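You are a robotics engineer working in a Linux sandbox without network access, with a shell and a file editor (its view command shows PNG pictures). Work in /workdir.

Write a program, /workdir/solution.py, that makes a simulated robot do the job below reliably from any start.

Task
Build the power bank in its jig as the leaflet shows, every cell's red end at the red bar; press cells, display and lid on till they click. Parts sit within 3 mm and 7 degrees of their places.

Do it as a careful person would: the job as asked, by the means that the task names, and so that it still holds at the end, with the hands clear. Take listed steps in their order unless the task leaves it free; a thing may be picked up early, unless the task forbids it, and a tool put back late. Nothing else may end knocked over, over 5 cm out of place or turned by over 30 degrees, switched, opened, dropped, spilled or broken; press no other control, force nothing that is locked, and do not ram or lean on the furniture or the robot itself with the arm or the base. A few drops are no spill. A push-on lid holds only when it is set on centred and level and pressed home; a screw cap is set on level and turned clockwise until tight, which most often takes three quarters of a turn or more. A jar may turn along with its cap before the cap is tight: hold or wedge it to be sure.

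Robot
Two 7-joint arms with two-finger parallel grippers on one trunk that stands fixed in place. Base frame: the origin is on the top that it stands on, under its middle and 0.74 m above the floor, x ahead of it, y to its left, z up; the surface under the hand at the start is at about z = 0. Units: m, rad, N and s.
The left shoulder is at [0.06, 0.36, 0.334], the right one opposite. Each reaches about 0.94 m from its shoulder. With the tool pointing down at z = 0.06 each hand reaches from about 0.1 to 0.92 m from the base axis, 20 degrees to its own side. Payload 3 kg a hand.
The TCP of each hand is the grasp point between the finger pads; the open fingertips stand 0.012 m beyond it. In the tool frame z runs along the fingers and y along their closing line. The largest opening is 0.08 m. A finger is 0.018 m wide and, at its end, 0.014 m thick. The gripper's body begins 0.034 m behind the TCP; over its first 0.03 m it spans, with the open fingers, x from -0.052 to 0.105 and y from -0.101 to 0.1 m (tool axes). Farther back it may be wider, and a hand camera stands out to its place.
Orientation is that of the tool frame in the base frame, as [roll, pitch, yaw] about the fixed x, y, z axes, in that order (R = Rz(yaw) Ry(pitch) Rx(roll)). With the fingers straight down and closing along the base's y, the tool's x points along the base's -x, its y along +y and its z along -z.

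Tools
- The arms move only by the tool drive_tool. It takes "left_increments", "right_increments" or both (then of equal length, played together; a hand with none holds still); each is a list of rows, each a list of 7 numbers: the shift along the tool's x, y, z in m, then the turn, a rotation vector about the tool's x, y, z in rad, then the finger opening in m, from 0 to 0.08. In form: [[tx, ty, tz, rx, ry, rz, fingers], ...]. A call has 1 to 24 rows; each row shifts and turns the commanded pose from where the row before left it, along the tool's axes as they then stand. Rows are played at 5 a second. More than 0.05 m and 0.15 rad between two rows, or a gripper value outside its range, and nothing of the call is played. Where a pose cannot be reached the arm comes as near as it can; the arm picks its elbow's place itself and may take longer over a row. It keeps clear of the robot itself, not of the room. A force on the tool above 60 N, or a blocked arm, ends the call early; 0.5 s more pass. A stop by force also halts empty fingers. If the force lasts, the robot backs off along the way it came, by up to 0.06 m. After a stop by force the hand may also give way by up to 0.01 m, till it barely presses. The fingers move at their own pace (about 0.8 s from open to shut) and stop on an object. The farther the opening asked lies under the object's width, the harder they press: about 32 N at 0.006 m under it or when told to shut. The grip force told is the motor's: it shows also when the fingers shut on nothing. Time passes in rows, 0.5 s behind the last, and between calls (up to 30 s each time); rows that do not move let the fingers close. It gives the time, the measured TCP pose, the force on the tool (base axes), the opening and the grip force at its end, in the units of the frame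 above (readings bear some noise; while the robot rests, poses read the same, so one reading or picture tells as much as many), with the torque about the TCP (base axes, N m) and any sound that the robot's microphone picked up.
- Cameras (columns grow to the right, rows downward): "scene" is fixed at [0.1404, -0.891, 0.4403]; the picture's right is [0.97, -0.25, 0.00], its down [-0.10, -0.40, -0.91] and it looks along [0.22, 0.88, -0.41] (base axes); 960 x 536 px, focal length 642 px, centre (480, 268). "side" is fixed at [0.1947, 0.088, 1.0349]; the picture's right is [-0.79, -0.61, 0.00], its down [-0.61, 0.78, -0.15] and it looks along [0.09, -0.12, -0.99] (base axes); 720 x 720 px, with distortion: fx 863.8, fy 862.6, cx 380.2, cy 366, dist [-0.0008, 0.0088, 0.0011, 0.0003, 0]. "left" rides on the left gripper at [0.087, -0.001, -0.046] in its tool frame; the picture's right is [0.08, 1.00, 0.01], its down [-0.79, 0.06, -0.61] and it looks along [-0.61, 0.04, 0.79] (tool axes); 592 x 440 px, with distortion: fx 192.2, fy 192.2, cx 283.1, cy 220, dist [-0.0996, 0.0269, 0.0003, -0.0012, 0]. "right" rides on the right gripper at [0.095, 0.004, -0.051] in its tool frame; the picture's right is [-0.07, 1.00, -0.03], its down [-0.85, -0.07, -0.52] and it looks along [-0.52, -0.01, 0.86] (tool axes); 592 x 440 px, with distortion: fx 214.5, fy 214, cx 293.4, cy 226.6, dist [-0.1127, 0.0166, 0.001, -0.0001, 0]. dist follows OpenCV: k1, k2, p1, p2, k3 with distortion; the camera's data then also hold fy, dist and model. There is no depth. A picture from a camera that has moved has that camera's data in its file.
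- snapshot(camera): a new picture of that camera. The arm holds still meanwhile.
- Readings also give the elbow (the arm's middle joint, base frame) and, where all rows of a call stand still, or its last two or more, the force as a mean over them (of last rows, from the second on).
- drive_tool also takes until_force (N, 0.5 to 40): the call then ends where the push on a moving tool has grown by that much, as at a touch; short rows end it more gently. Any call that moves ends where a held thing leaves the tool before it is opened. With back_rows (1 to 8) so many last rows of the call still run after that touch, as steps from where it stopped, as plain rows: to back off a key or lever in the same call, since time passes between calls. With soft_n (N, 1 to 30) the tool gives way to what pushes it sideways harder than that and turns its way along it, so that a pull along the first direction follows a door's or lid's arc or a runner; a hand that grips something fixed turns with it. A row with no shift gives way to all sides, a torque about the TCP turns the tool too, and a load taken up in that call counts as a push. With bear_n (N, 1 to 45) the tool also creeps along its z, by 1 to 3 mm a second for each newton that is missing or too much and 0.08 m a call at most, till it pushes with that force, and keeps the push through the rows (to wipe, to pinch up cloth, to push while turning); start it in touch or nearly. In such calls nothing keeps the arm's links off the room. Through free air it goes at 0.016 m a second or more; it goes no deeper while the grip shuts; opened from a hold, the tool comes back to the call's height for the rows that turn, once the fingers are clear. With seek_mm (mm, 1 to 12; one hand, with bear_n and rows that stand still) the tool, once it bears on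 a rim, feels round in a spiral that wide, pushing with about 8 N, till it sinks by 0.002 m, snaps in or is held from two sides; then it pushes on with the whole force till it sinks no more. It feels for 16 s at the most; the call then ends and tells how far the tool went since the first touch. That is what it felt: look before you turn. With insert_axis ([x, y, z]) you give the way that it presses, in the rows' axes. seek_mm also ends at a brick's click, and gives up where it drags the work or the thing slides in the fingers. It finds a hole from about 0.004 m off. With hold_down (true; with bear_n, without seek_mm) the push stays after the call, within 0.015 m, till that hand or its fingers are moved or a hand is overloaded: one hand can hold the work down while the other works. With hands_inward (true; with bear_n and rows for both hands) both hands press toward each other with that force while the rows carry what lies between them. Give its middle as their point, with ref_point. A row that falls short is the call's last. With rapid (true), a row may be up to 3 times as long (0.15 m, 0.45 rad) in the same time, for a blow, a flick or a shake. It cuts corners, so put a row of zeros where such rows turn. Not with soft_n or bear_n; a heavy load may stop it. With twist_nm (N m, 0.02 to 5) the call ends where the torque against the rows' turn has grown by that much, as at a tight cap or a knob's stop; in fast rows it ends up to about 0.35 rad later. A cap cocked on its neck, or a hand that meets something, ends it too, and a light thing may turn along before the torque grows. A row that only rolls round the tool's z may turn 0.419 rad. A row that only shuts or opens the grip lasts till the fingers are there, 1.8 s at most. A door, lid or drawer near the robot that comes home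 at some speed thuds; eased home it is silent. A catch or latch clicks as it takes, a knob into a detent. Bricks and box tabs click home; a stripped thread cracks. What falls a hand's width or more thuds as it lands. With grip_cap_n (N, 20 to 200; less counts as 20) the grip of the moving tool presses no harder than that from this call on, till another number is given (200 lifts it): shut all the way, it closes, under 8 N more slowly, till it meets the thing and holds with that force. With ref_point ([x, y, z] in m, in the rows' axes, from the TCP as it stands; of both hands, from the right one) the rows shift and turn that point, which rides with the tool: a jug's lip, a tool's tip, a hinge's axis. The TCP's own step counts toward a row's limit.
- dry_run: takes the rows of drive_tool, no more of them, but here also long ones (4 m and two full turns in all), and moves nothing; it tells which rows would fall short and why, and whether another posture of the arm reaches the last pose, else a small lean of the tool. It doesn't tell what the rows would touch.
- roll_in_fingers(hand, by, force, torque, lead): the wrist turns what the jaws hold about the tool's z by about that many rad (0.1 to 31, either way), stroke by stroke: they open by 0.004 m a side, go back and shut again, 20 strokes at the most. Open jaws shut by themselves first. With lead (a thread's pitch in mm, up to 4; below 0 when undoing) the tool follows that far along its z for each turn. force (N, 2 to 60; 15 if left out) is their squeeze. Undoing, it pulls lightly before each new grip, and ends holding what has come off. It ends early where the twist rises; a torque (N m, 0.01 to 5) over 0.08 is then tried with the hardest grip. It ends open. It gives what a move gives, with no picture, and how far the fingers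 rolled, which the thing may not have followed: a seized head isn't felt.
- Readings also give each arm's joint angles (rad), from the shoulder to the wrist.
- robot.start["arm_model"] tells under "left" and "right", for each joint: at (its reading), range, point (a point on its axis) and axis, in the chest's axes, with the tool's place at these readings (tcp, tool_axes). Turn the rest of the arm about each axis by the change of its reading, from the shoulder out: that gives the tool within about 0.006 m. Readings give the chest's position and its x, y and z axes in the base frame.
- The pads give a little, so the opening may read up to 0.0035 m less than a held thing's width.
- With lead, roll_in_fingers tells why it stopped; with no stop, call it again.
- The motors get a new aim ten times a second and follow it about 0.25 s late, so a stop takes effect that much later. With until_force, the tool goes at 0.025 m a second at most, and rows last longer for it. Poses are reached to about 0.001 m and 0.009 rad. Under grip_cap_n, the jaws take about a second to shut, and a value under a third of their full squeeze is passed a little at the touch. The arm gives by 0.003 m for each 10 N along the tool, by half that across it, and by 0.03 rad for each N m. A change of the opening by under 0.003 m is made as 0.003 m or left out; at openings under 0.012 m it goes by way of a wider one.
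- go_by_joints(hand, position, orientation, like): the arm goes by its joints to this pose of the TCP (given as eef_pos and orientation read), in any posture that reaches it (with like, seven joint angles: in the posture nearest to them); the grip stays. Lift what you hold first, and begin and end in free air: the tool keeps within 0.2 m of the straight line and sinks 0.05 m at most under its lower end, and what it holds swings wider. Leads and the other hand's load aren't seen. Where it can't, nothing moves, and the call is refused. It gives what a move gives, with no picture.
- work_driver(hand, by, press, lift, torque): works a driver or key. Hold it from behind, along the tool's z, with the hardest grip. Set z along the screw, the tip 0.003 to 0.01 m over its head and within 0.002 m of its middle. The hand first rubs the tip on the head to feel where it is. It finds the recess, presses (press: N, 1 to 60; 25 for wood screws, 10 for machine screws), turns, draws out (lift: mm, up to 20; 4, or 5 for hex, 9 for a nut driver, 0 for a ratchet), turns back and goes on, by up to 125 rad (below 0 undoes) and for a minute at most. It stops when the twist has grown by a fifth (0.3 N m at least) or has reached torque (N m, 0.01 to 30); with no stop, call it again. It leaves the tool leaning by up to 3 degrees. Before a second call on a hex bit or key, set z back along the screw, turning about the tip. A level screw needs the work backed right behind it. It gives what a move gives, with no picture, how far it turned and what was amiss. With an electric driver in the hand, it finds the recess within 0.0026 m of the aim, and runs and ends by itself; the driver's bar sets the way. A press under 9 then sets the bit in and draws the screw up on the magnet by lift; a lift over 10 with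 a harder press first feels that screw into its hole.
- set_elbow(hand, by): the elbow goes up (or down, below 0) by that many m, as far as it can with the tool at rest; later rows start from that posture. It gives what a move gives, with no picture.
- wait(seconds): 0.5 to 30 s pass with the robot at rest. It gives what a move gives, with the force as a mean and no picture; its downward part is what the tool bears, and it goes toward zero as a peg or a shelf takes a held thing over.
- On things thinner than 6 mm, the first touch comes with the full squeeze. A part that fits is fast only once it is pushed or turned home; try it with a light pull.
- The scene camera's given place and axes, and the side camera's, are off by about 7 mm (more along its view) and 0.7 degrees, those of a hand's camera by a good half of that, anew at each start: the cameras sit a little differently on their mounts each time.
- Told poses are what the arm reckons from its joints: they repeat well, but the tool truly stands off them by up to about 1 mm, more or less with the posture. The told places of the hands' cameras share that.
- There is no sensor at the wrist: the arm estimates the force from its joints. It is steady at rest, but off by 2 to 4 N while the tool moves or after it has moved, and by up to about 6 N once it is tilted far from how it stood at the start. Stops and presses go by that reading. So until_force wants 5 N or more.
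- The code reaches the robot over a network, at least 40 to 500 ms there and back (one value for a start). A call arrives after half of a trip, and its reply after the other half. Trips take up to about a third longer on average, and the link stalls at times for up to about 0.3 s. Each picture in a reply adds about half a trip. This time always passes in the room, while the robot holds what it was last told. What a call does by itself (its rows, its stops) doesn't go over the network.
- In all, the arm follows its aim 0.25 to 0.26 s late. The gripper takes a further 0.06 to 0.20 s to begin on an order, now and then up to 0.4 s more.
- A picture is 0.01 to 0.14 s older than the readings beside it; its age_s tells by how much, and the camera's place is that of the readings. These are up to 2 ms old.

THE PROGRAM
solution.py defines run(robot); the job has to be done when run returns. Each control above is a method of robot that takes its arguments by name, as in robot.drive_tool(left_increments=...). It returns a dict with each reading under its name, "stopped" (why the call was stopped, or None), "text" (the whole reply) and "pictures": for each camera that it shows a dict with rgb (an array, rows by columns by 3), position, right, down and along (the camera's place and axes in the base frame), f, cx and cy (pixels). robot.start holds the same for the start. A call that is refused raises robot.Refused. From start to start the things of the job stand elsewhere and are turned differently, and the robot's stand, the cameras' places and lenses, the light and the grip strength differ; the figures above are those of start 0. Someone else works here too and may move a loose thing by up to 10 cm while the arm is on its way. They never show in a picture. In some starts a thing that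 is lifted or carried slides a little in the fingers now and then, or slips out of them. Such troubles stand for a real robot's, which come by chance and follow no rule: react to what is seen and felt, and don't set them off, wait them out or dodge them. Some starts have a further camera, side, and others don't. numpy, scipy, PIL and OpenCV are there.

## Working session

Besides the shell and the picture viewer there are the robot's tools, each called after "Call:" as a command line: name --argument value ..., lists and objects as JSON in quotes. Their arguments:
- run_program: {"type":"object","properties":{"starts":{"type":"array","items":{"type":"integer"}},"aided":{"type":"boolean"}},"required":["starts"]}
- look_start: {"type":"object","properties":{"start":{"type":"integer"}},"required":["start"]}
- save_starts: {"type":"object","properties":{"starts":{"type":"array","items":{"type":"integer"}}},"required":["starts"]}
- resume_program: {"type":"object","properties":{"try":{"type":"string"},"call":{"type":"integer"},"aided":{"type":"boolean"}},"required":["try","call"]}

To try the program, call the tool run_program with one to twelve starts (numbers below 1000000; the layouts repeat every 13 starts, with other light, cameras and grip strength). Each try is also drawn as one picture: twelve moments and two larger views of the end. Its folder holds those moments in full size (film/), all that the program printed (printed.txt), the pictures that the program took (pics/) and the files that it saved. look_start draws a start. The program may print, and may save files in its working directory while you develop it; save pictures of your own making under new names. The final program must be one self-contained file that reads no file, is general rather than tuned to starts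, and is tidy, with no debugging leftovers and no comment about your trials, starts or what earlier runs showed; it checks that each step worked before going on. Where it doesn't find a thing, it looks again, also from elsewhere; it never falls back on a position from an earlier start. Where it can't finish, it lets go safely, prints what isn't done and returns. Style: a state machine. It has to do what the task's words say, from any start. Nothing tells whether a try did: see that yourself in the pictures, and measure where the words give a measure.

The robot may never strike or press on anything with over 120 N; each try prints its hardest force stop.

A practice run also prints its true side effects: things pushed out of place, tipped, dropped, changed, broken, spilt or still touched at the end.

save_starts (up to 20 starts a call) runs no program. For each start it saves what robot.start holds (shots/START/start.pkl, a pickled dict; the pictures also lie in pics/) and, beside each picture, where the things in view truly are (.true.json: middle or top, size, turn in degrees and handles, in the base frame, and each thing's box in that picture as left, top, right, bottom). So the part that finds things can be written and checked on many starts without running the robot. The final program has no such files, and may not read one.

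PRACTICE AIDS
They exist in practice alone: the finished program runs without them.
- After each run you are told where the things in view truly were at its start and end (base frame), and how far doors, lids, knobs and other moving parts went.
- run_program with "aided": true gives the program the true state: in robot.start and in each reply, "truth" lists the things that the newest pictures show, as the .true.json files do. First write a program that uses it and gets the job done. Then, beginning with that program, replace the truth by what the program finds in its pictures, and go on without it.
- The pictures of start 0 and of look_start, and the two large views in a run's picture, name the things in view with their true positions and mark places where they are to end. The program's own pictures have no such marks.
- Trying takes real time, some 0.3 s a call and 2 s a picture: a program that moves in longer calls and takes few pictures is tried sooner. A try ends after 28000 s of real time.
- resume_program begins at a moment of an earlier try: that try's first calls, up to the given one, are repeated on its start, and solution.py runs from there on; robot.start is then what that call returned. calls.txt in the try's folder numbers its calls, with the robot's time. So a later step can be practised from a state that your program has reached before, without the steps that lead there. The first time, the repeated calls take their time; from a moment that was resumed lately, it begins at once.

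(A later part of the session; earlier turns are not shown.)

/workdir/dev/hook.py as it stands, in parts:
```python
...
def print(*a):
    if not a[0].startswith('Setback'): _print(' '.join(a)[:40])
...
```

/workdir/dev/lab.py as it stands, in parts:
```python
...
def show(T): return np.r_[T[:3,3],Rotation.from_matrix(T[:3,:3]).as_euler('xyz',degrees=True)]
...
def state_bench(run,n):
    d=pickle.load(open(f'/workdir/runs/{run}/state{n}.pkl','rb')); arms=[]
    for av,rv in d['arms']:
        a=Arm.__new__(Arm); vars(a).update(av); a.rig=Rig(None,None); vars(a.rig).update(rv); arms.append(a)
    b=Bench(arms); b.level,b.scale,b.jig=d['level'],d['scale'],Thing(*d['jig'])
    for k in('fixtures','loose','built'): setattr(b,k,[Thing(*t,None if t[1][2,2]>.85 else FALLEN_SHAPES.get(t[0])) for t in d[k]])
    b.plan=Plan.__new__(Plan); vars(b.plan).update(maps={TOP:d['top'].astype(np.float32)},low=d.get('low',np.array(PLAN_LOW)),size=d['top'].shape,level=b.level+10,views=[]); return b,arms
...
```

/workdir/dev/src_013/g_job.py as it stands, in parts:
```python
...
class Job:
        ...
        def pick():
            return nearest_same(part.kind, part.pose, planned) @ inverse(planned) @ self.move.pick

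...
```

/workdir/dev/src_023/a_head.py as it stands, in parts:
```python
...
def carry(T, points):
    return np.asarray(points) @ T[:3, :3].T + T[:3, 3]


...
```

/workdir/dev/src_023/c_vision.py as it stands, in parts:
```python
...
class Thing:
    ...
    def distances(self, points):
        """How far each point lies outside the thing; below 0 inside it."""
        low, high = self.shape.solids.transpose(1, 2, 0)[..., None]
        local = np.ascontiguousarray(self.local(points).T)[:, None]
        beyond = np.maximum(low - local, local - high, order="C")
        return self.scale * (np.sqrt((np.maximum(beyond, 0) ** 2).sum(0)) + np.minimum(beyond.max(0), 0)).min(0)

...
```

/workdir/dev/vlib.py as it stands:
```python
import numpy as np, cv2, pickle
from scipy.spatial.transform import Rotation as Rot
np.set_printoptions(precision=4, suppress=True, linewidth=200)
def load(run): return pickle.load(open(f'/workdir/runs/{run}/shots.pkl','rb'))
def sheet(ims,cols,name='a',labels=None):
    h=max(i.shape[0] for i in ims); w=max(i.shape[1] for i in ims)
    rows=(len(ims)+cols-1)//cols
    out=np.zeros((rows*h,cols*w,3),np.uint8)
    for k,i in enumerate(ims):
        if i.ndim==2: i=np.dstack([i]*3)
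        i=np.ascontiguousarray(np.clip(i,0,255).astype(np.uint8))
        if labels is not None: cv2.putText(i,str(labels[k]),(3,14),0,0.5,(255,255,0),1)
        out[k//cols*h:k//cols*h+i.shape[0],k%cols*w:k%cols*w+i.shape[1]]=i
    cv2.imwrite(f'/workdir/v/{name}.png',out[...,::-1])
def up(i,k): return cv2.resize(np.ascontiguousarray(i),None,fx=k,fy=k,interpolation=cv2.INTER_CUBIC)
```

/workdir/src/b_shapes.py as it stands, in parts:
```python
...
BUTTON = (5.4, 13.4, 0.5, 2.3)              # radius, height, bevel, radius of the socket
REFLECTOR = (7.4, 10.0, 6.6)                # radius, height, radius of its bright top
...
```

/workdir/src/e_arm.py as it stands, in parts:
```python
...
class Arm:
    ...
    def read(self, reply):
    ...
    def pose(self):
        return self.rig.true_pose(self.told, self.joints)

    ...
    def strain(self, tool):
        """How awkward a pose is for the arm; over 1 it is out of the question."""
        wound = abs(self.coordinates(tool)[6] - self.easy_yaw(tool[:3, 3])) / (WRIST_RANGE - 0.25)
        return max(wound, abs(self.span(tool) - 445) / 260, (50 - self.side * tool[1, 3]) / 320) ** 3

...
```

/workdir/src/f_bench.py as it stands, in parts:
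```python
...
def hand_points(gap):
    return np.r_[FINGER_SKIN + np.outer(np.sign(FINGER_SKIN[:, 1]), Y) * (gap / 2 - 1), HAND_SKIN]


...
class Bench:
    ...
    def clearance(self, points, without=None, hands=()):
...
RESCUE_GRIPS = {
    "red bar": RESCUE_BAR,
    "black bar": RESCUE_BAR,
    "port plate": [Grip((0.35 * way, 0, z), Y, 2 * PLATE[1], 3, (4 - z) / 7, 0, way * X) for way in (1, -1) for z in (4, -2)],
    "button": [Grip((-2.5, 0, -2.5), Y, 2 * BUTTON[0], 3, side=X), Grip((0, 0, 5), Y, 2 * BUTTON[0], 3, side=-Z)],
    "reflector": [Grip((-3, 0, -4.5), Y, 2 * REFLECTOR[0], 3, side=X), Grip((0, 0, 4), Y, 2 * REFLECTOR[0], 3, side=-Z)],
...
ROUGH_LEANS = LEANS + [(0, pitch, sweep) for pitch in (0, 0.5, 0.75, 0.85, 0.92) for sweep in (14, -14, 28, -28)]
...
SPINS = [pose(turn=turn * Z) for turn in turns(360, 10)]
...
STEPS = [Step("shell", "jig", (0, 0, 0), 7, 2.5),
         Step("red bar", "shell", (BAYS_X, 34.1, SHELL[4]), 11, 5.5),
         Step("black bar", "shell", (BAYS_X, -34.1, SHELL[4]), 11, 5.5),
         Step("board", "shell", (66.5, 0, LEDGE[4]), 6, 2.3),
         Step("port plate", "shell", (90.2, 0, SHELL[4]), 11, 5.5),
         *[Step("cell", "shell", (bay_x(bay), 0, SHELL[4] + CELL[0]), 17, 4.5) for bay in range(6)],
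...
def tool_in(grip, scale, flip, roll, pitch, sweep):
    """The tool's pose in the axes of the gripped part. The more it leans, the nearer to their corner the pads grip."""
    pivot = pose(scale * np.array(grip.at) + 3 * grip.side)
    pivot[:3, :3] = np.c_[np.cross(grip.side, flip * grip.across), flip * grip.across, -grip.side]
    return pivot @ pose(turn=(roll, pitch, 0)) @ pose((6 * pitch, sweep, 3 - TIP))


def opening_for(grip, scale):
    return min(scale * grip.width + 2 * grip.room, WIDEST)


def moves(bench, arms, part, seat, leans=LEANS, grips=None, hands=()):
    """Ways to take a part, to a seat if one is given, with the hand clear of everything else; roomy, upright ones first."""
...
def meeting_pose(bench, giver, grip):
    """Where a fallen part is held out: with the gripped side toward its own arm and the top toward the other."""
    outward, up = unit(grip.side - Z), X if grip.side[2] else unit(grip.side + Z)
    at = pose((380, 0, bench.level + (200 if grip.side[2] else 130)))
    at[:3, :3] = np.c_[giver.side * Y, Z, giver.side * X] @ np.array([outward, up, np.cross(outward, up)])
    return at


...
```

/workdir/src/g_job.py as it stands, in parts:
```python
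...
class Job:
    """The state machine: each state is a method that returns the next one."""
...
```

```bash
cd /workdir && cat src/a_head.py src/e_arm.py; cat dev/t67.py; cat dev/lab.py; cat dev/ed.py
```

```text
"""Builds the power bank in its jig with two arms and their hand cameras.

Lengths are in mm and angles in rad, except where the robot is spoken to. A pose is a 4 x 4 matrix.
A part's own axes are those of the finished power bank: x from the cells toward the board,
y toward the red bar, z up.
"""
import functools
import itertools
from collections import namedtuple

import cv2
import numpy as np
from scipy.spatial.transform import Rotation

X, Y, Z = np.eye(3)
CORNERS = np.array(list(itertools.product((False, True), repeat=3)))


# ---------------------------------------------------------------------------------------- geometry

def pose(at=(0, 0, 0), turn=(0, 0, 0)):
    T = np.eye(4)
    T[:3, :3] = Rotation.from_rotvec(np.array(turn, float)).as_matrix()
    T[:3, 3] = at
    return T


def inverse(T):
    return np.linalg.inv(T)


def carry(T, points):
    return np.asarray(points) @ T[:3, :3].T + T[:3, 3]


def nudged(T, step):
    """T shifted by step[:3] and turned about its own origin by step[3:], both in base axes."""
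    out = pose(turn=step[3:]) @ T
    out[:3, 3] = T[:3, 3] + step[:3]
    return out


def difference(T, origin):
    """The step that nudges origin into T."""
    turn = Rotation.from_matrix(T[:3, :3] @ origin[:3, :3].T).as_rotvec()
    return np.r_[T[:3, 3] - origin[:3, 3], turn]


def raised(T, by):
    return pose(by * Z) @ T


def unit(v):
    return v / np.maximum(np.linalg.norm(v, axis=-1, keepdims=True), 1e-12)


def dot(a, b):
    return (a * b).sum(-1)


def wrapped(angle):
    return (angle + np.pi) % (2 * np.pi) - np.pi


def heading(v):
    return np.arctan2(v[1], v[0])


def angle_between(a, b):
    return np.arccos(np.clip(dot(unit(a), unit(b)), -1, 1))


def turn_between(a, b):
    return unit(np.cross(a, b)) * angle_between(a, b)


# ------------------------------------------------------------------------------------------ the arms

DOWN = pose(turn=np.pi * Y)     # fingers down, camera toward the robot
TIP = 12.0                      # from the TCP to the fingertips
WIDEST = 80.0
WRIST_MIDDLE, WRIST_RANGE = 0.785, 2.86
WRIST_BACK, WRIST_ASIDE = 207.0, 88.0
ROOMY = 218.0                   # from the shoulder to the wrist
PLAIN_POSTURE = np.array([0.3, -0.7, 0, 2.7, 0, 1.14, 0])
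TOUCH = 6.0                     # N


def tool_pose(at, yaw=0.0, pitch=0.0):
    return pose(at, yaw * Z) @ DOWN @ pose(turn=pitch * Y)


def backed(tool, by):
    return tool @ pose(-by * Z)


class Setback(Exception):
    """Something didn't go as planned; the step is taken up again from a fresh look."""


class Arm:
    def __init__(self, robot, name):
        start = robot.start
        chest = pose(1000 * np.array(start["chest position"]))
        chest[:3, :3] = np.array(start["chest axes"]).T
        self.robot, self.name, self.rig = robot, name, Rig(start["arm_model"][name], chest)
        self.clicked = False
        self.read(start)
        self.aim, self.opening = self.told, min(self.gap, WIDEST)
        self.shoulder = self.rig.chain(self.joints)[1][1]
        self.side = np.sign(self.shoulder[1])
        self.looks = 0
        self.view(start["pictures"][name])

    def read(self, reply):
        def reading(key):
            return np.array(reply[f"{self.name}_{key}"], float)

        self.told = pose(1000 * reading("eef_pos"), Rotation.from_euler("xyz", reading("orientation")).as_rotvec())
        self.joints, self.force, self.gap = reading("joint angles"), reading("wrist_force"), 1000 * reading("finger_gap")
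        self.text = reply.get("text", "")
        self.stopped = reply.get("stopped") or ("out of reach" if "out of reach" in self.text else None)
        self.clicked |= any(sound in str(reply.get("heard")) for sound in ("snap", "click"))

    @property
    def pose(self):
        return self.rig.true_pose(self.told, self.joints)

    def grips(self, width):
        return max(0.3, width - 4) < self.gap < width + 2.5

    @property
    def twisted(self):
        elbow_axis = self.rig.chain(self.joints)[0][3]
        return np.abs(self.joints[[0, 2, 4]]).max() > 1.6 or abs(elbow_axis[2]) > 0.45

    def tool_at(self, joints):
        return self.rig.chain(joints)[2] @ inverse(self.rig.chain(self.joints)[2]) @ self.told

    def back_to_plain(self, step):
        """Postures, at most a step apart, that lead from this one to the plain one."""
        return np.linspace(self.joints, PLAIN_POSTURE, int(np.abs(self.joints - PLAIN_POSTURE).max() / step) + 3)

    def take_postures(self, postures):
        """Goes through the postures. Tells whether the robot took them all."""
        for joints in postures:
            tool = self.tool_at(joints)
            try:
                self.read(self.robot.go_by_joints(hand=self.name, position=(tool[:3, 3] / 1000).tolist(), like=joints.tolist(),
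                                                  orientation=Rotation.from_matrix(tool[:3, :3]).as_euler("xyz").tolist()))
            except self.robot.Refused:
                return False
            self.aim = self.told
            if self.stopped:
                raise Setback(f"the {self.name} arm was stopped: {self.stopped}")
        return True

    def view(self, picture):
        """The camera's place is told more finely than the tool's, so the offset between the two is averaged."""
        view = View(picture, self.rig, self.joints, self.gap)
        self.looks += 1
        self.rig.camera = nudged(self.rig.camera, difference(inverse(self.told) @ view.told, self.rig.camera) / self.looks)
        return view

    def look(self):
        return self.view(self.robot.snapshot(camera=self.name)["pictures"][self.name])

    def eye_at(self, place, yaw, pitch, distance=0):
        """The tool pose from which the camera faces a place at this distance."""
        camera = tool_pose((0, 0, 0), yaw, pitch) @ self.rig.camera
        return tool_pose(place - carry(camera, distance * Z), yaw, pitch)

    def sees(self, tool, place):
        """Whether the camera has a place well inside its picture and above the fingers."""
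        right, down, along = carry(inverse(tool @ self.rig.camera), place)
        return abs(right) < along and -0.8 * along < down < 0.25 * along

    def easy_yaw(self, at):
        """The yaw at which the wrist is in the middle of its range."""
        return heading(at - self.shoulder) - self.side * WRIST_MIDDLE

    def coordinates(self, tool):
        """A tool pose as place, lean and the yaw to which the wrist has to be wound."""
        lean = turn_between(-Z, tool[:3, 2])
        easy = self.easy_yaw(tool[:3, 3])
        return np.r_[tool[:3, 3], lean, easy + wrapped(heading(-(pose(turn=-lean) @ tool)[:3, 0]) - easy)]

    def span(self, tool):
        """How far the wrist is from the shoulder with the elbow at the top."""
        x, y, z = (backed(tool, WRIST_BACK)[:3, 3] - self.shoulder) @ tool[:3, :3]
        return np.hypot(np.hypot(x, y) - WRIST_ASIDE, z)

    def cramp(self, tools):
        """How much too near the wrist comes to the shoulder at these poses, so that the elbow has to swing aside."""
        return max(0, *(ROOMY - self.span(tool) for tool in tools))

    def cramped(self, tool):
        """Whether that is so at a pose or on the way out of it."""
        return self.cramp([tool, backed(tool, max(0, 70 - tool[2, 3]))]) > 0

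    def strain(self, tool):
        """How awkward a pose is for the arm; over 1 it is out of the question."""
        wound = abs(self.coordinates(tool)[6] - self.easy_yaw(tool[:3, 3])) / (WRIST_RANGE - 0.25)
        return max(wound, abs(self.span(tool) - 445) / 260, (50 - self.side * tool[1, 3]) / 320) ** 3

    def between(self, start, stops, stride, turn=0.14):
        """Poses that lead from start through the stops, at most stride and turn apart."""
        poses = []
        for a, b in itertools.pairwise(map(self.coordinates, [start, *stops])):
            way = b - a
            count = max(np.linalg.norm(way[:3]) / stride, (np.linalg.norm(way[3:6]) + abs(way[6])) / turn)
            for at in np.linspace(a, b, int(np.ceil(count - 1e-6)) + 1)[1:]:
                poses.append(pose(at[:3], at[3:6]) @ tool_pose((0, 0, 0), at[6]))
        return poses

    def rows(self, poses):
        """The rows that lead through the poses, rounded as the robot rounds them, and where they end."""
        rows, aim = [], self.aim
        for target in poses:
            row = np.r_[difference(inverse(aim) @ target, np.eye(4)), self.opening]
            rows.append((row / (1000, 1000, 1000, 1, 1, 1, 1000)).round(4).tolist())
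            aim = aim @ pose(1000 * np.array(rows[-1][:3]), rows[-1][3:6])
        return {f"{self.name}_increments": rows}, aim

    def reaches(self, *stops):
        poses = self.between(self.aim, stops, 900, 2.0) or [self.aim]
        return not any("fall short" in key for key in self.robot.dry_run(**self.rows(poses[:24])[0]))

    def feel(self, *stops, stride=45, opening=None, rest=0, **options):
        """Drives through the stops and rests for so many rows. Returns why it was stopped, if it was."""
        if opening is not None:
            self.opening = float(np.clip(opening, 0, WIDEST))
        poses = self.between(self.aim, stops, stride)
        poses += [stops[-1] if stops else self.aim] * max(rest, not poses)
        for first in range(0, len(poses), 24):
            rows, self.aim = self.rows(poses[first:first + 24])
            self.read(self.robot.drive_tool(**rows, **options))
            if "on the row's line" in self.text:
                way = unit(poses[-1][:3, 3] - poses[0][:3, 3])
                self.aim = pose(way * dot(way, difference(self.pose, self.aim)[:3])) @ self.aim
            elif self.stopped or "bear_n" in options:
                self.aim = self.pose
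            if self.stopped:
                break
        return self.stopped

    def drive(self, *stops, **options):
        if self.feel(*stops, **options):
            raise Setback(f"the {self.name} arm was stopped: {self.stopped}")

    def home_in(self, target, points, tolerance, tries=4):
        """Comes down on a pose till these points of the tool are within tolerance of their places, seen from above.

        The arm leaves out tiny steps, so each try starts with a hop.
        """
        for attempt in range(tries):
            self.drive(nudged(target, np.array([0, 0, 5, 0, 0, 0.025])), raised(target, 2.5), target, rest=1)
            off = np.linalg.norm((carry(self.pose, points) - carry(target, points))[:, :2], axis=1).max()
            self.aim = nudged(self.aim, difference(self.pose, target) * (1 if off > 0.8 else 0.5))
            if off < tolerance:
                return
        if off > 2:
            raise Setback(f"the {self.name} arm doesn't get to its place")
exec(open('lab.py').read())
b,arms=state_bench('023_start84',1313); j=Job.__new__(Job); j.arms=arms; j.bench=b; j.steps=STEPS[14:]; j.aside=None
part=next(t for t in b.loose if t.kind=='button'); print(part.pose,part.fallen)
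for arm,grip in itertools.product(arms,RESCUE_GRIPS[part.kind]):
    if part.pose[2,:3]@grip.side>.3:
        M=list(itertools.islice(moves(b,[arm],part,meeting_pose(b,arm,grip),ROUGH_LEANS,[grip]),6))
        for o in M: print(arm.name,round(o.cost,1),[len(list(takeovers(b,arms[arm is arms[0]],part.at(o.place@o.hold),s,o,m))) for s,m in((j.seat,7.5),(j.seat,5),(None,7.5))])
print(b.scale,[(t.kind,show(inverse(b.jig.pose)@t.pose)) for t in b.built if t.kind in('board','display','reflector')])
import glob, pickle, sys, time, os
from vlib import sheet, up, load
for _f in sorted(glob.glob('/workdir/src/*.py')): exec(compile(open(_f).read(),_f,'exec'))
np.set_printoptions(precision=2, suppress=True, linewidth=200)
def mkviews(S,model):
    rigs={h:Rig(model[h],pose((0,0,334))) for h in ('left','right')}
    V=[]
    for s in S:
        v=View(s,rigs[s['hand']],s['q'],1000*s['gap']); v.rig.camera=inverse(pose(1000*np.array(s['p']),Rotation.from_euler('xyz',s['rpy']).as_rotvec()))@v.told; v.correct(); v.tag=s['tag']; v.truth=s.get('truth'); V.append(v)
    return V,rigs
def overlay(t,v,others=(),n=400,reach=2,pad=8):
    e=Edges(t,v,reach,others)
    if not e.count: return np.zeros((n,n,3),np.uint8)
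    uv=v.project(t.place(e.point))[0]; c=(uv.min(0)+uv.max(0))/2; r=np.ptp(uv,axis=0).max()/2+pad; k=n/(2*r)
    im=cv2.warpAffine(v.raw,np.array([[k,0,n/2-k*c[0]],[0,k,n/2-k*c[1]]]),(n,n),flags=cv2.INTER_CUBIC)
    im=np.clip(im*(230/max(np.percentile(im,99.5),1)),0,255).astype(np.uint8)
    for p,ok in zip(uv,e.agree()): cv2.circle(im,tuple(np.round(16*((p-c)*k+n/2)).astype(int)),20,(0,255,255) if ok else (255,0,255),-1,cv2.LINE_AA,4)
    return im
def show(T): return np.r_[T[:3,3],Rotation.from_matrix(T[:3,:3]).as_euler('xyz',degrees=True)]
def flat(x,y,z,yaw): return pose((x,y,z),(0,0,np.radians(yaw)))
KIND={'power bank shell':'shell','red contact bar':'red bar','black contact bar':'black bar','power bank board':'board','port plate':'port plate','cell strap':'strap','lamp reflector':'reflector','power button':'button','round cell':'cell','charge display':'display','power bank lid':'lid'}
def truth_things(truth):
    sc=[t for t in truth if t['name'] in('power bank shell','power bank lid')][0]['size'][0]*1000/186.8; out=[]
    for t in truth:
        if t['name'] in KIND:
            th=Thing(KIND[t['name']],flat(*(1000*np.array(t['centre'])),t['yaw']),sc); th.pose[:3,3]-=th.middle-th.pose[:3,3]; th.tilt=t['tilt']; out.append(th)
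    return out
def surveyed(run):
    S=load(run); V,rigs=mkviews(S,S[0]['arm_model'])
    for r in rigs.values(): balance_colours(r,V)
    f=f'/workdir/runs/{run}/cal.pkl'
    if not os.path.exists(f):
        P=calibrate_by_landmarks(V,list(rigs.values())); pickle.dump((P,[r.error for r in rigs.values()]),open(f,'wb'))
    P,E=pickle.load(open(f,'rb'))
    for r,e in zip(rigs.values(),E): r.error=e
    for v in V: v.correct()
    return V,rigs,P,truth_things(max((v.truth for v in V),key=lambda tr:sum(t['name'] in KIND for t in tr)))
LAY=[0,1,2,3,5,6,7,8,9,10,11,12]
def runviews(run):
    """views of a dev run, keyed by call number; rigs hold the last calibration"""
    d=glob.glob(f'/workdir/runs/{run}*')[0]; R=pickle.load(open(d+'/rigs.pkl','rb')); rigs={h:Rig(*R[h]) for h in R}; S=[]
    with open(d+'/views.pkl','rb') as f:
        while True:
            try: S.append(pickle.load(f))
            except Exception: break
    for s in S: r=rigs[s['hand']]; r.error,r.camera,r.balance=s['rig']
    class L(dict):
        def __missing__(self,n):
            s=self.S[n]; p=dict(s['pic']); p['rgb']=cv2.imdecode(p['png'],1); v=self[n]=View(p,rigs[s['hand']],s['q'],s['gap']); v.s=s; v.n=n; v.raw=p['rgb']
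            v.things=[Thing(*t) for t in s['things']]; v.part=s['part'] and next((t for t in v.things if t.kind==s['part'][0] and np.allclose(t.pose,s['part'][1])),Thing(*s['part']))
            return v
    V=L(); V.S={s['n']:s for s in S}
    for r in rigs.values():
        b=r.balance; own=[V[s['n']] for s in [s for s in S if rigs[s['hand']] is r][:15]]
        if own: balance_colours(r,own)
    return V,rigs
class FakeRobot:
    def __init__(s,k): s.start=pickle.load(open(f'/workdir/shots/{k}/start.pkl','rb'))
def offline_bench(k):
    arms=[Arm(FakeRobot(k),n) for n in('right','left')]; b=Bench(arms); f=f'/workdir/runs/005_start{k}/bench.pkl'
    if not os.path.exists(f):
        V,rigs,P,T=surveyed(f'005_start{k}'); plan=Plan(V,6); b.find_fixtures(plan); b.find_jig(plan); calibrate_by_edges([b.jig],V,list(rigs.values())); b.measure(); b.find_parts(plan)
        t=lambda t:(t.kind,t.pose,t.scale); pickle.dump((t(b.jig),[t(x) for x in b.fixtures],[t(x) for x in b.loose]),open(f,'wb'))
    j,F,L=pickle.load(open(f,'rb')); b.jig=Thing(*j); b.measure(); b.fixtures=[Thing(*x) for x in F]; b.loose=[Thing(*x) for x in L]
    for x in b.loose: x.pose=levelled(x)
    return b,arms
def crop(v,p,mm,n=420,pts=()):
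    p=np.array(p,float); c=v.project(p)[0]; r=v.focus[0]*mm/np.linalg.norm(v.eye-p); kk=n/(2*r)
    im=cv2.warpAffine(v.raw,np.array([[kk,0,n/2-kk*c[0]],[0,kk,n/2-kk*c[1]]]),(n,n),flags=cv2.INTER_CUBIC)
    im=np.clip(im*(240/max(1,np.percentile(im,99))),0,255).astype(np.uint8)
    for q in pts: cv2.circle(im,tuple(np.round((v.project(q)[0]-c)*kk+n/2).astype(int)),1,(255,0,0),-1)
    return im
def moved(run,a=0,b=1e9,least=3):
    V,_=runviews(run); last={}
    for n,s in V.S.items():
        for x in s['truth'] or []:
            c=np.array(x['centre'])*1000; L=last.setdefault(x['name'],[])
            if not any(np.linalg.norm(c-o)<least for o in (L if 'cell' in x['name'] and 'strap' not in x['name'] or 'mat' in x['name'] else L[-1:])):
                L.append(c)
                if a<=n<=b and (x['name'] in KIND or 'mat' in x['name'] or 'jig' in x['name']): print(n,s['state'],x['name'],c.astype(int),x['tilt'],x['yaw'])
def raws(run,ns,cols=3,k=1):
    V,_=runviews(run); sheet([cv2.resize(V[n].raw,None,fx=k,fy=k,interpolation=cv2.INTER_AREA) for n in ns],cols,labels=ns)
def survey_views(run):
    V,rigs=runviews(run); ns=[n for n,s in V.S.items() if s['state']=='survey']; S=V.S[max(ns)]
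    late=next(s for n,s in V.S.items() if n>max(ns)); jig=Thing(*late['things'][0]); level=jig.pose[2,3]-8*jig.scale
    T=[]
    for n in ns[:30]:
        for x in V.S[n]['truth'] or []:
            c=1000*np.array(x['centre'])
            if x['name'] in KIND and not any(k==KIND[x['name']] and np.linalg.norm(c-o)<12 for k,o,_ in T): T.append((KIND[x['name']],c,x['yaw']))
    return [V[n] for n in ns[:30]],jig,level,T
def planim(p,im=None):
    im=np.clip(p.rgb*1.3,0,255) if im is None else np.dstack([im*255]*3)
    return im.astype(np.uint8)[::-1,::-1]
def state_bench(run,n):
    d=pickle.load(open(f'/workdir/runs/{run}/state{n}.pkl','rb')); arms=[]
    for av,rv in d['arms']:
        a=Arm.__new__(Arm); vars(a).update(av); a.rig=Rig(None,None); vars(a.rig).update(rv); arms.append(a)
    b=Bench(arms); b.level,b.scale,b.jig=d['level'],d['scale'],Thing(*d['jig'])
    for k in('fixtures','loose','built'): setattr(b,k,[Thing(*t,None if t[1][2,2]>.85 else FALLEN_SHAPES.get(t[0])) for t in d[k]])
    b.plan=Plan.__new__(Plan); vars(b.plan).update(maps={TOP:d['top'].astype(np.float32)},low=d.get('low',np.array(PLAN_LOW)),size=d['top'].shape,level=b.level+10,views=[]); return b,arms
def face(v,t,o,u,w,k=8):
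    """picture rectified on a face of a thing: origin o, half spans u, w (part axes)"""
    u,w=np.array(u,float),np.array(w,float); a,b=(np.linspace(-1,1,int(2*k*np.linalg.norm(x))+1) for x in(u,w))
    P=t.place(np.array(o,float)+a[None,:,None]*u-b[:,None,None]*w); im=v.colours(v.project(P)[0])
    return np.clip(im*240/np.percentile(im,99),0,255).astype(np.uint8)
import re
def sub(f,a,b):
    f='/workdir/'+f; s=open(f).read(); assert s.count(a)==1,(f,a,s.count(a)); open(f,'w').write(s.replace(a,b))
def between(f,a,b,new):
    """replace from marker a up to (not including) marker b"""
    f='/workdir/'+f; s=open(f).read(); assert s.count(a)==1,(f,a,s.count(a)); i=s.index(a); j=s.index(b,i+1) if b else len(s); open(f,'w').write(s[:i]+new+s[j:])
A,B,C,D,E,F,G='src/a_head.py src/b_shapes.py src/c_vision.py src/d_find.py src/e_arm.py src/f_bench.py src/g_job.py'.split(); H='dev/hook.py'
```

```bash
cd /workdir/dev && cat > t68.py <<'E'
exec(open('lab.py').read())
b,arms=state_bench('023_start84',1313); j=Job.__new__(Job); j.arms=arms; j.bench=b; j.steps=STEPS[14:]; j.aside=None
part=next(t for t in b.loose if t.kind=='button'); print(part.pose,part.fallen,b.level,b.scale)
print([(t.kind,t.middle) for t in b.loose])
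for arm,grip in itertools.product(arms,RESCUE_GRIPS[part.kind]):
    print(arm.name,part.pose[2,:3]@grip.side, len(list(moves(b,[arm],part,None,ROUGH_LEANS,[grip]))))
    for same in SPINS[::3]:
        tool=part.pose@same@tool_in(grip,part.scale,1,0,0,0)
        pts=carry(tool,hand_points(opening_for(grip,part.scale)))
        print('  ',tool[:3,2].round(2),round(arm.strain(tool),2),round(b.clearance(pts,part),2),round(part.distances(pts).min(),2))
print(BUTTON,REFLECTOR)
E
python t68.py; cat ../src/b_shapes.py | sed -n 1,130p
```

```text
[[  -0.     -0.75    0.66  455.25]
 [   0.     -0.66   -0.75 -155.94]
 [   1.     -0.      0.     -3.99]
 [   0.      0.      0.      1.  ]] True -10.0269829159496 1.0534553741326567
[('lid', array([ 374.65, -397.04,   10.57])), ('black bar', array([229.23,  16.93,  -8.38])), ('button', array([ 459.91, -161.24,   -3.99]))]
right 0.9999999999999999 6
   [ 0. -0. -1.] 0.06 -19.22 3.19
   [ 0.38  0.33 -0.87] 0.1 -8.78 3.4
   [ 0.65  0.57 -0.5 ] 0.09 -61.98 3.4
   [0.75 0.66 0.  ] 0.06 -98.97 3.19
   [0.65 0.57 0.5 ] 0.06 -204.94 3.4
   [0.38 0.33 0.87] 0.06 -294.39 3.4
   [-0.  0.  1.] 0.56 -303.33 3.19
   [-0.38 -0.33  0.87] 1.44 -294.39 3.4
   [-0.65 -0.57  0.5 ] 1.78 -204.94 3.4
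   [-0.75 -0.66 -0.  ] 0.95 -98.97 3.19
   [-0.65 -0.57 -0.5 ] 0.22 -74.59 3.4
   [-0.38 -0.33 -0.87] 0.06 -52.3 3.4
right -1.0547118733938987e-15 0
   [ 0.66 -0.75  0.  ] 0.06 -58.97 3.19
   [ 0.66 -0.75  0.  ] 0.01 -82.76 3.2
   [ 0.66 -0.75  0.  ] 0.0 -101.9 3.2
   [ 0.66 -0.75  0.  ] 0.01 -98.97 3.19
   [ 0.66 -0.75  0.  ] 0.07 -101.9 3.2
   [ 0.66 -0.75  0.  ] 0.23 -104.19 3.2
   [ 0.66 -0.75  0.  ] 0.54 -107.97 3.19
   [ 0.66 -0.75  0.  ] 1.05 -104.19 3.2
   [ 0.66 -0.75  0.  ] 1.69 -101.9 3.2
   [ 0.66 -0.75  0.  ] 0.97 -98.97 3.19
   [ 0.66 -0.75  0.  ] 0.49 -101.9 3.2
   [ 0.66 -0.75  0.  ] 0.21 -82.76 3.2
left 0.9999999999999999 6
   [ 0. -0. -1.] 0.67 -19.22 3.19
   [ 0.38  0.33 -0.87] 0.67 -8.78 3.4
   [ 0.65  0.57 -0.5 ] 0.66 -61.98 3.4
   [0.75 0.66 0.  ] 0.86 -98.97 3.19
   [0.65 0.57 0.5 ] 1.53 -204.94 3.4
   [0.38 0.33 0.87] 2.14 -294.39 3.4
   [-0.  0.  1.] 2.29 -303.33 3.19
   [-0.38 -0.33  0.87] 1.87 -294.39 3.4
   [-0.65 -0.57  0.5 ] 1.18 -204.94 3.4
   [-0.75 -0.66 -0.  ] 0.69 -98.97 3.19
   [-0.65 -0.57 -0.5 ] 0.69 -74.59 3.4
   [-0.38 -0.33 -0.87] 0.68 -52.3 3.4
left -1.0547118733938987e-15 0
   [ 0.66 -0.75  0.  ] 0.67 -58.97 3.19
   [ 0.66 -0.75  0.  ] 1.25 -82.76 3.2
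   [ 0.66 -0.75  0.  ] 1.44 -101.9 3.2
   [ 0.66 -0.75  0.  ] 0.8 -98.97 3.19
   [ 0.66 -0.75  0.  ] 0.39 -101.9 3.2
   [ 0.66 -0.75  0.  ] 0.25 -104.19 3.2
   [ 0.66 -0.75  0.  ] 0.25 -107.97 3.19
   [ 0.66 -0.75  0.  ] 0.25 -104.19 3.2
   [ 0.66 -0.75  0.  ] 0.25 -101.9 3.2
   [ 0.66 -0.75  0.  ] 0.25 -98.97 3.19
   [ 0.66 -0.75  0.  ] 0.25 -101.9 3.2
   [ 0.66 -0.75  0.  ] 0.31 -82.76 3.2
(5.4, 13.4, 0.5, 2.3) (7.4, 10.0, 6.6)


# ------------------------------------------------------------------------------- the parts' shapes
# Sizes of the kit at scale 1. The true scale is measured along with the cameras.

WORK_PLACE = 915.0                          # its width along the bench; not scaled
LEAFLET = (212.0, 306.0, np.radians(60))    # half width, length up the sheet, slope; not scaled
JIG_PLATE = (113.5, 54.4, 8.0)              # half length, half width, height
JIG_SCREW = (107.75, 48.8, 3.25)            # x, y, radius
JIG_END_STOP = (94.2, 100.2, 18.5, 44.4)    # x from, to, y from, to
JIG_SIDE_STOP = (74.5, 94.2, 38.5, 44.4)
JIG_STOP_HEIGHT = 6.6
JIG_MARK = -103.8                           # x of the yellow triangle
SHELL = (93.4, 37.8, 12.0, 1.8, 2.0)        # half length, half width, height, wall, floor
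SHELL_SIGN = (23.85, 4.0, 1.0)              # y, half length and half width of the + and - strokes
LEDGE = (48.7, 83.5, 1.0, 21.8, 8.8)        # both x, half width, half length, height
PITCH = 22.1                                # from cell to cell
BAYS_X = -24.05                             # the middle of the six bays
RIB = (1.5, 32.3, 13.0)                     # half width, half length, height
BAR = (66.9, 1.15, 17.0)
CONTACTS = (66.0, 4.1, 14.3)                # half length, z from, to
PAD = (4.0, 5.6, 12.8)                      # half width, z from, to
BOARD = (19.8, 25.8, 1.6)
SOCKET = (5.4, 19.3, -17.0, -1.1, 6.5, 8.2) # x from, to, both y, half width, top
LAMP_AT = (10.4, 16.4)
DISPLAY_AT = (-11.05, 7.9)
SWITCH_AT = (-11.05, -16.0)
SWITCH = (4.0, 4.6, 10.0)                   # half width, top, top of the stem
BOARD_HOLE = (1.3, 3.95, -21.5, 1.95)       # x, both y, radius
DIODE = (2.6, 1.8)                          # radius, top
RING = (8.6, 7.7, 4.6)                      # outer and inner radius, top
FRAME = (8.5, 14.5, 1.0, 4.1)               # half width, half length, wall, top
PLATE = (1.15, 29.1, 20.1)
PORT = (7.2, 7.7, 15.7)                     # half width, z from, to
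CELL = (9.1, 32.4, 22.5, 30.9)              # radius, half length, both edges of the red band
STRAP = (55.4, 8.85, 2.4)
STRAP_HOLE = (44.2, 2.03)
BUTTON = (5.4, 13.4, 0.5, 2.3)              # radius, height, bevel, radius of the socket
REFLECTOR = (7.4, 10.0, 6.6)                # radius, height, radius of its bright top
DISPLAY = (6.92, 12.87, 10.0, 5.68, 11.5)   # half width, half length, height, the same of the screen
LID = (93.4, 37.8, 13.3)
HANDLE = (-45.1, 42.5, 6.8, 21.0, 28.4)     # x from, to, half width, z from, to
LID_WINDOW = (55.55, 7.85, 6.4, 11.85)
LID_LENS = (77.0, 16.3, 7.1)
LID_HOLE = (55.5, -16.0, 6.3)

WHITE, BLACK, RED, BLUE, GREEN, YELLOW, WOOD, TOP = range(8)


def rounded(radius, count=3):
    """Half sizes of so many rectangles that fill a circle."""
    angles = (np.arange(count) + 0.5) * np.pi / 2 / count
    return radius * np.c_[np.sin(angles), np.cos(angles)]


class Shape:
    """Boxes that fill a part, and points on the edges by which it is seen.

    An edge point has the normal of its face, the way out of the face and the face's colour.
    A rim point shows only where the edge is part of the outline.
    A mark is a point that has, or has not, a colour that tells which way round the part is.
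    """

    def __init__(self, spacing, glints=False):
        self.spacing = self.usual_spacing = spacing
        self.glints = glints    # how large a glinting part looks depends on the light
        self.edges, self.flanks, self.marks, self.solids = [], [], [], []

    def solid(self, a, b):
        self.solids.append((np.minimum(a, b), np.maximum(a, b)))

    def post(self, radius, height, count=3):
        for x, y in rounded(radius, count):
            self.solid((-x, -y, 0), (x, y, height))

    def spread(self, a, b):
        a, b = np.array(a, float), np.array(b, float)
        count = max(1, round(np.linalg.norm(b - a) / self.spacing))
        return a + np.outer((np.arange(count) + 0.7) / (count + 0.4), b - a)

    def line(self, a, b, normal, out, colour, rim=False):
        self.edges += [np.r_[p, normal, out, colour, rim] for p in self.spread(a, b)]

    def patch(self, a, b, colour, normal=Z, rim=False):
        middle, half = np.add(a, b) / 2, np.abs(np.subtract(b, a)) / 2
        for out in (X, -X, Y, -Y, Z, -Z):
            if out @ normal == 0:
                along = np.cross(normal, out) * half
                self.line(middle + out * half - along, middle + out * half + along, normal, out, colour, rim)

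    def box(self, a, b, colour):
        self.solid(a, b)
        middle, half = np.add(a, b) / 2, np.abs(np.subtract(b, a)) / 2
        for normal in (X, -X, Y, -Y, Z, -Z):
            centre, span = middle + normal * half, half * (normal == 0)
            self.patch(centre - span, centre + span, colour, normal, rim=True)

    def spokes(self, radius, axis):
        turns = np.linspace(0, 2 * np.pi, max(12, 4 * round(1.6 * radius / self.spacing)), endpoint=False)
        return np.outer(np.cos(turns), X) + np.outer(np.sin(turns), np.cross(axis, X))

    def disc(self, centre, radius, colour, normal=Z, rim=False, hole=False):
        for spoke in self.spokes(radius, normal):
            self.edges.append(np.r_[centre + radius * spoke, normal, -spoke if hole else spoke, colour, rim])

    def girdle(self, centre, radius, out, colour, rim=False):
        for spoke in self.spokes(radius, out):
            self.edges.append(np.r_[centre + radius * spoke, spoke, out, colour, rim])

    def flank(self, a, b, radius, colour):
        self.flanks += [np.r_[p, unit(np.subtract(b, a)), radius, colour] for p in self.spread(a, b)]

    def mark(self, a, b, normal, colour, has=1):
        self.marks += [np.r_[p, normal, colour, has] for p in self.spread(a, b)]

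    def done(self):
        self.marks = np.array(self.marks).reshape(-1, 8)
        self.edges = np.array(self.edges).reshape(-1, 11)
        self.flanks = np.array(self.flanks).reshape(-1, 8)
        self.solids = np.array(self.solids, float)
        self.low, self.high = self.solids[:, 0].min(0), self.solids[:, 1].max(0)
        self.middle, self.size = (self.low + self.high) / 2, self.high - self.low
        return self

    def seen_from(self, eye):
        """Points, tangents, ways out and colours of the edges that face an eye."""
        point, normal, out = self.edges[:, :3], self.edges[:, 3:6], self.edges[:, 6:9]
        colour, rim = self.edges[:, 9], self.edges[:, 10] > 0
        sight = unit(eye - point)
        shows = np.where(rim, (dot(normal, sight) > 0) & (dot(out, sight) <= 0), dot(normal, sight) > 0.3)
```

```bash
cd /workdir/dev && cat > t68.py <<'E'
exec(open('lab.py').read())
b,arms=state_bench('023_start84',1313); j=Job.__new__(Job); j.arms=arms; j.bench=b; j.steps=STEPS[14:]; j.aside=None
part=next(t for t in b.loose if t.kind=='button'); grip=RESCUE_GRIPS['button'][0]
print([(t.kind,show(t.pose)) for t in b.fixtures+[b.jig]])
for arm in arms:
    for m in list(moves(b,[arm],part,None,ROUGH_LEANS,[grip])):
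        print(arm.name,round(m.cost,1),show(m.pick),m.pick[:3,2],'hold',show(m.hold))
    tool=part.pose@tool_in(grip,part.scale,1,0,0,0); pts=carry(tool,hand_points(20))
    print([(t.kind,round(t.distances(pts).min(),1)) for t in b.fixtures+b.parts])
    seat=meeting_pose(b,arm,grip)
    for flip in (1,-1):
      for same in SPINS[::3]:
        tool=seat@same@tool_in(grip,part.scale,flip,0,0,0)
        print(flip,round(arm.strain(tool),2),round(b.clearance(carry(tool,hand_points(14)),part),1),end=' | ')
    print()
E
python t68.py
```

```text
[('trunk', array([0., 0., 0., 0., 0., 0.])), ('foot', array([  60.18, -359.87,    0.  ,    0.  ,    0.  ,    0.  ])), ('foot', array([ 59.82, 360.13,   0.  ,   0.  ,   0.  ,   0.  ])), ('leaflet', array([506.12, -65.22,  -3.65,  60.  ,   0.  , -96.91])), ('neighbours', array([ 446.54, -556.62,   -3.65,    0.  ,    0.  ,  -96.91])), ('jig', array([298.89, -35.94,  -1.6 ,   0.  ,  -0.  , -96.88]))]
right 8.1 [ 452.06 -152.31    5.86 -180.    -35.52  -48.68] [ 0.38 -0.44 -0.81] hold [-1.79  0.   10.83  0.   54.48  0.  ]
right 9.5 [ 451.63 -151.83    6.02 -180.    -42.97  -48.68] [ 0.45 -0.51 -0.73] hold [-2.82  0.   11.06  0.   47.03  0.  ]
right 17.6 [ 441.88 -161.95    5.71 -180.    -28.65  -48.68] [ 0.32 -0.36 -0.88] hold [-0.86  0.   10.58  0.   61.35  0.  ]
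right 19.6 [ 431.37 -171.19    5.71 -180.    -28.65  -48.68] [ 0.32 -0.36 -0.88] hold [-0.86  0.   10.58  0.   61.35  0.  ]
right 22.6 [ 441.12 -161.07    6.02 -180.    -42.97  -48.68] [ 0.45 -0.51 -0.73] hold [-2.82  0.   11.06  0.   47.03  0.  ]
right 24.6 [ 430.6  -170.32    6.02 -180.    -42.97  -48.68] [ 0.45 -0.51 -0.73] hold [-2.82  0.   11.06  0.   47.03  0.  ]
[('trunk', np.float64(289.2)), ('foot', np.float64(252.2)), ('foot', np.float64(505.1)), ('leaflet', np.float64(-19.2)), ('neighbours', np.float64(121.2)), ('jig', np.float64(58.2)), ('shell', np.float64(74.9)), ('red bar', np.float64(86.2)), ('board', np.float64(88.8)), ('port plate', np.float64(80.1)), ('cell', np.float64(165.7)), ('cell', np.float64(150.1)), ('cell', np.float64(134.9)), ('cell', np.float64(119.7)), ('cell', np.float64(104.7)), ('cell', np.float64(91.7)), ('strap', np.float64(115.2)), ('display', np.float64(93.1)), ('reflector', np.float64(88.3)), ('lid', np.float64(61.5)), ('black bar', np.float64(192.1)), ('button', np.float64(4.5))]
1 1.67 9.5 | 1 1.46 9.5 | 1 1.12 -74.7 | 1 0.78 -74.5 | 1 1.03 -67.0 | 1 1.3 -130.3 | 1 0.64 -136.6 | 1 0.12 -130.3 | 1 0.34 -67.0 | 1 0.67 -19.7 | 1 1.0 9.5 | 1 1.32 9.5 | -1 0.14 9.5 | -1 0.0 9.5 | -1 0.03 -74.7 | -1 0.36 -74.5 | -1 1.03 -67.0 | -1 1.3 -130.3 | -1 1.64 -136.6 | -1 0.49 -130.3 | -1 0.13 -67.0 | -1 0.06 -19.7 | -1 0.2 9.5 | -1 0.18 9.5 | 
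left 10.4 [ 452.06 -152.31    5.86 -180.    -35.52  -48.68] [ 0.38 -0.44 -0.81] hold [-1.79  0.   10.83  0.   54.48  0.  ]
left 11.9 [ 451.63 -151.83    6.02 -180.    -42.97  -48.68] [ 0.45 -0.51 -0.73] hold [-2.82  0.   11.06  0.   47.03  0.  ]
left 19.9 [ 441.88 -161.95    5.71 -180.    -28.65  -48.68] [ 0.32 -0.36 -0.88] hold [-0.86  0.   10.58  0.   61.35  0.  ]
left 21.8 [ 431.37 -171.19    5.71 -180.    -28.65  -48.68] [ 0.32 -0.36 -0.88] hold [-0.86  0.   10.58  0.   61.35  0.  ]
left 24.8 [ 441.12 -161.07    6.02 -180.    -42.97  -48.68] [ 0.45 -0.51 -0.73] hold [-2.82  0.   11.06  0.   47.03  0.  ]
left 26.8 [ 430.6  -170.32    6.02 -180.    -42.97  -48.68] [ 0.45 -0.51 -0.73] hold [-2.82  0.   11.06  0.   47.03  0.  ]
[('trunk', np.float64(289.2)), ('foot', np.float64(252.2)), ('foot', np.float64(505.1)), ('leaflet', np.float64(-19.2)), ('neighbours', np.float64(121.2)), ('jig', np.float64(58.2)), ('shell', np.float64(74.9)), ('red bar', np.float64(86.2)), ('board', np.float64(88.8)), ('port plate', np.float64(80.1)), ('cell', np.float64(165.7)), ('cell', np.float64(150.1)), ('cell', np.float64(134.9)), ('cell', np.float64(119.7)), ('cell', np.float64(104.7)), ('cell', np.float64(91.7)), ('strap', np.float64(115.2)), ('display', np.float64(93.1)), ('reflector', np.float64(88.3)), ('lid', np.float64(61.5)), ('black bar', np.float64(192.1)), ('button', np.float64(4.5))]
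1 1.67 9.5 | 1 1.32 9.5 | 1 1.0 9.5 | 1 0.67 -19.7 | 1 0.34 -67.0 | 1 0.12 -130.3 | 1 0.65 -136.6 | 1 1.3 -130.3 | 1 1.04 -74.3 | 1 0.78 -74.9 | 1 1.12 -16.2 | 1 1.46 9.5 | -1 0.13 9.5 | -1 0.18 9.5 | -1 0.2 9.5 | -1 0.05 -19.7 | -1 0.13 -67.0 | -1 0.49 -130.3 | -1 1.64 -136.6 | -1 1.3 -130.3 | -1 1.04 -74.3 | -1 0.36 -74.9 | -1 0.03 -16.2 | -1 0.0 9.5 | 
```

```bash
cd /workdir && awk '/^class Thing/,/^# ---/' src/b_shapes.py | head -90; grep -n "def area" -A8 src/*.py; grep -n "def levelled" -A22 src/*.py; grep -n "FALLEN_SHAPES" -B1 -A3 src/b_shapes.py
```

```text
src/d_find.py:94:def area(x, y, at=(0, 0)):
src/d_find.py-95-    """Points that fill a rectangle of these half sizes."""
src/d_find.py-96-    spans = [np.linspace(-half, half, int(np.clip(half / 2 + 1.6, 1, 9))) for half in (x, y)]
src/d_find.py-97-    return np.array(list(itertools.product(*spans))) + at
src/d_find.py-98-
src/d_find.py-99-
src/d_find.py-100-def border(x, y, beyond=0):
src/d_find.py-101-    """Points along the sides of a rectangle of these half sizes, or so far beyond them."""
src/d_find.py-102-    return np.array([point for side in (1, -1) for s in np.linspace(-0.9, 0.9, 5)
src/d_find.py:165:def levelled(thing):
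src/d_find.py-166-    """The thing's pose without a turn that doesn't show or a tilt that is too slight to be real."""
src/d_find.py-167-    axes = thing.pose[:3, :3]
src/d_find.py-168-    if thing.kind == "cell":
src/d_find.py-169-        across = unit(np.cross(axes[:, 1], Z))
src/d_find.py-170-        axes = np.c_[across, axes[:, 1], np.cross(across, axes[:, 1])]
src/d_find.py-171-    elif thing.kind in ("button", "reflector") and abs(axes[2, 2]) < 0.85:
src/d_find.py-172-        across = unit(np.cross(axes[:, 2], Z))
src/d_find.py-173-        axes = np.c_[np.cross(across, axes[:, 2]), across, axes[:, 2]]
src/d_find.py-174-    up = axes[2].copy()
src/d_find.py-175-    size, top = thing.shape.size, np.abs(up).argmax()
src/d_find.py-176-    up[(np.abs(up) * np.hypot(size, size[top]) < 3.6) & (np.arange(3) != top)] = 0
src/d_find.py-177-    axes = pose(turn=turn_between(axes @ up, Z))[:3, :3] @ axes
src/d_find.py-178-    return pose(thing.middle, Rotation.from_matrix(axes).as_rotvec()) @ pose(-thing.scale * thing.shape.middle)
src/d_find.py-179-
src/d_find.py-180-
src/d_find.py-181-def best_fit(guesses, views, others=(), tilt=0.1):
src/d_find.py-182-    """Fits rough guesses of one thing to the pictures. Returns the best one and its agreement."""
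src/d_find.py-183-    rated = []
src/d_find.py-184-    for thing in guesses:
src/d_find.py-185-        near = nearest_views(views, thing.middle)
src/d_find.py-186-        if near:
src/d_find.py-187-            reaches = (8, 5, 3, 1.5, 1.5) if thing.radius > 90 else (3, 2, 1.5, 1.5)
392-# The parts that can fall over, with the edges that show from any side.
393:FALLEN_SHAPES = {"red bar": fallen_bar_shape(RED, 1), "black bar": fallen_bar_shape(BLACK, -1),
394-                 "port plate": fallen_plate_shape(), "button": button_shape(),
395-                 "reflector": fallen_reflector_shape(), "display": fallen_display_shape()}
```

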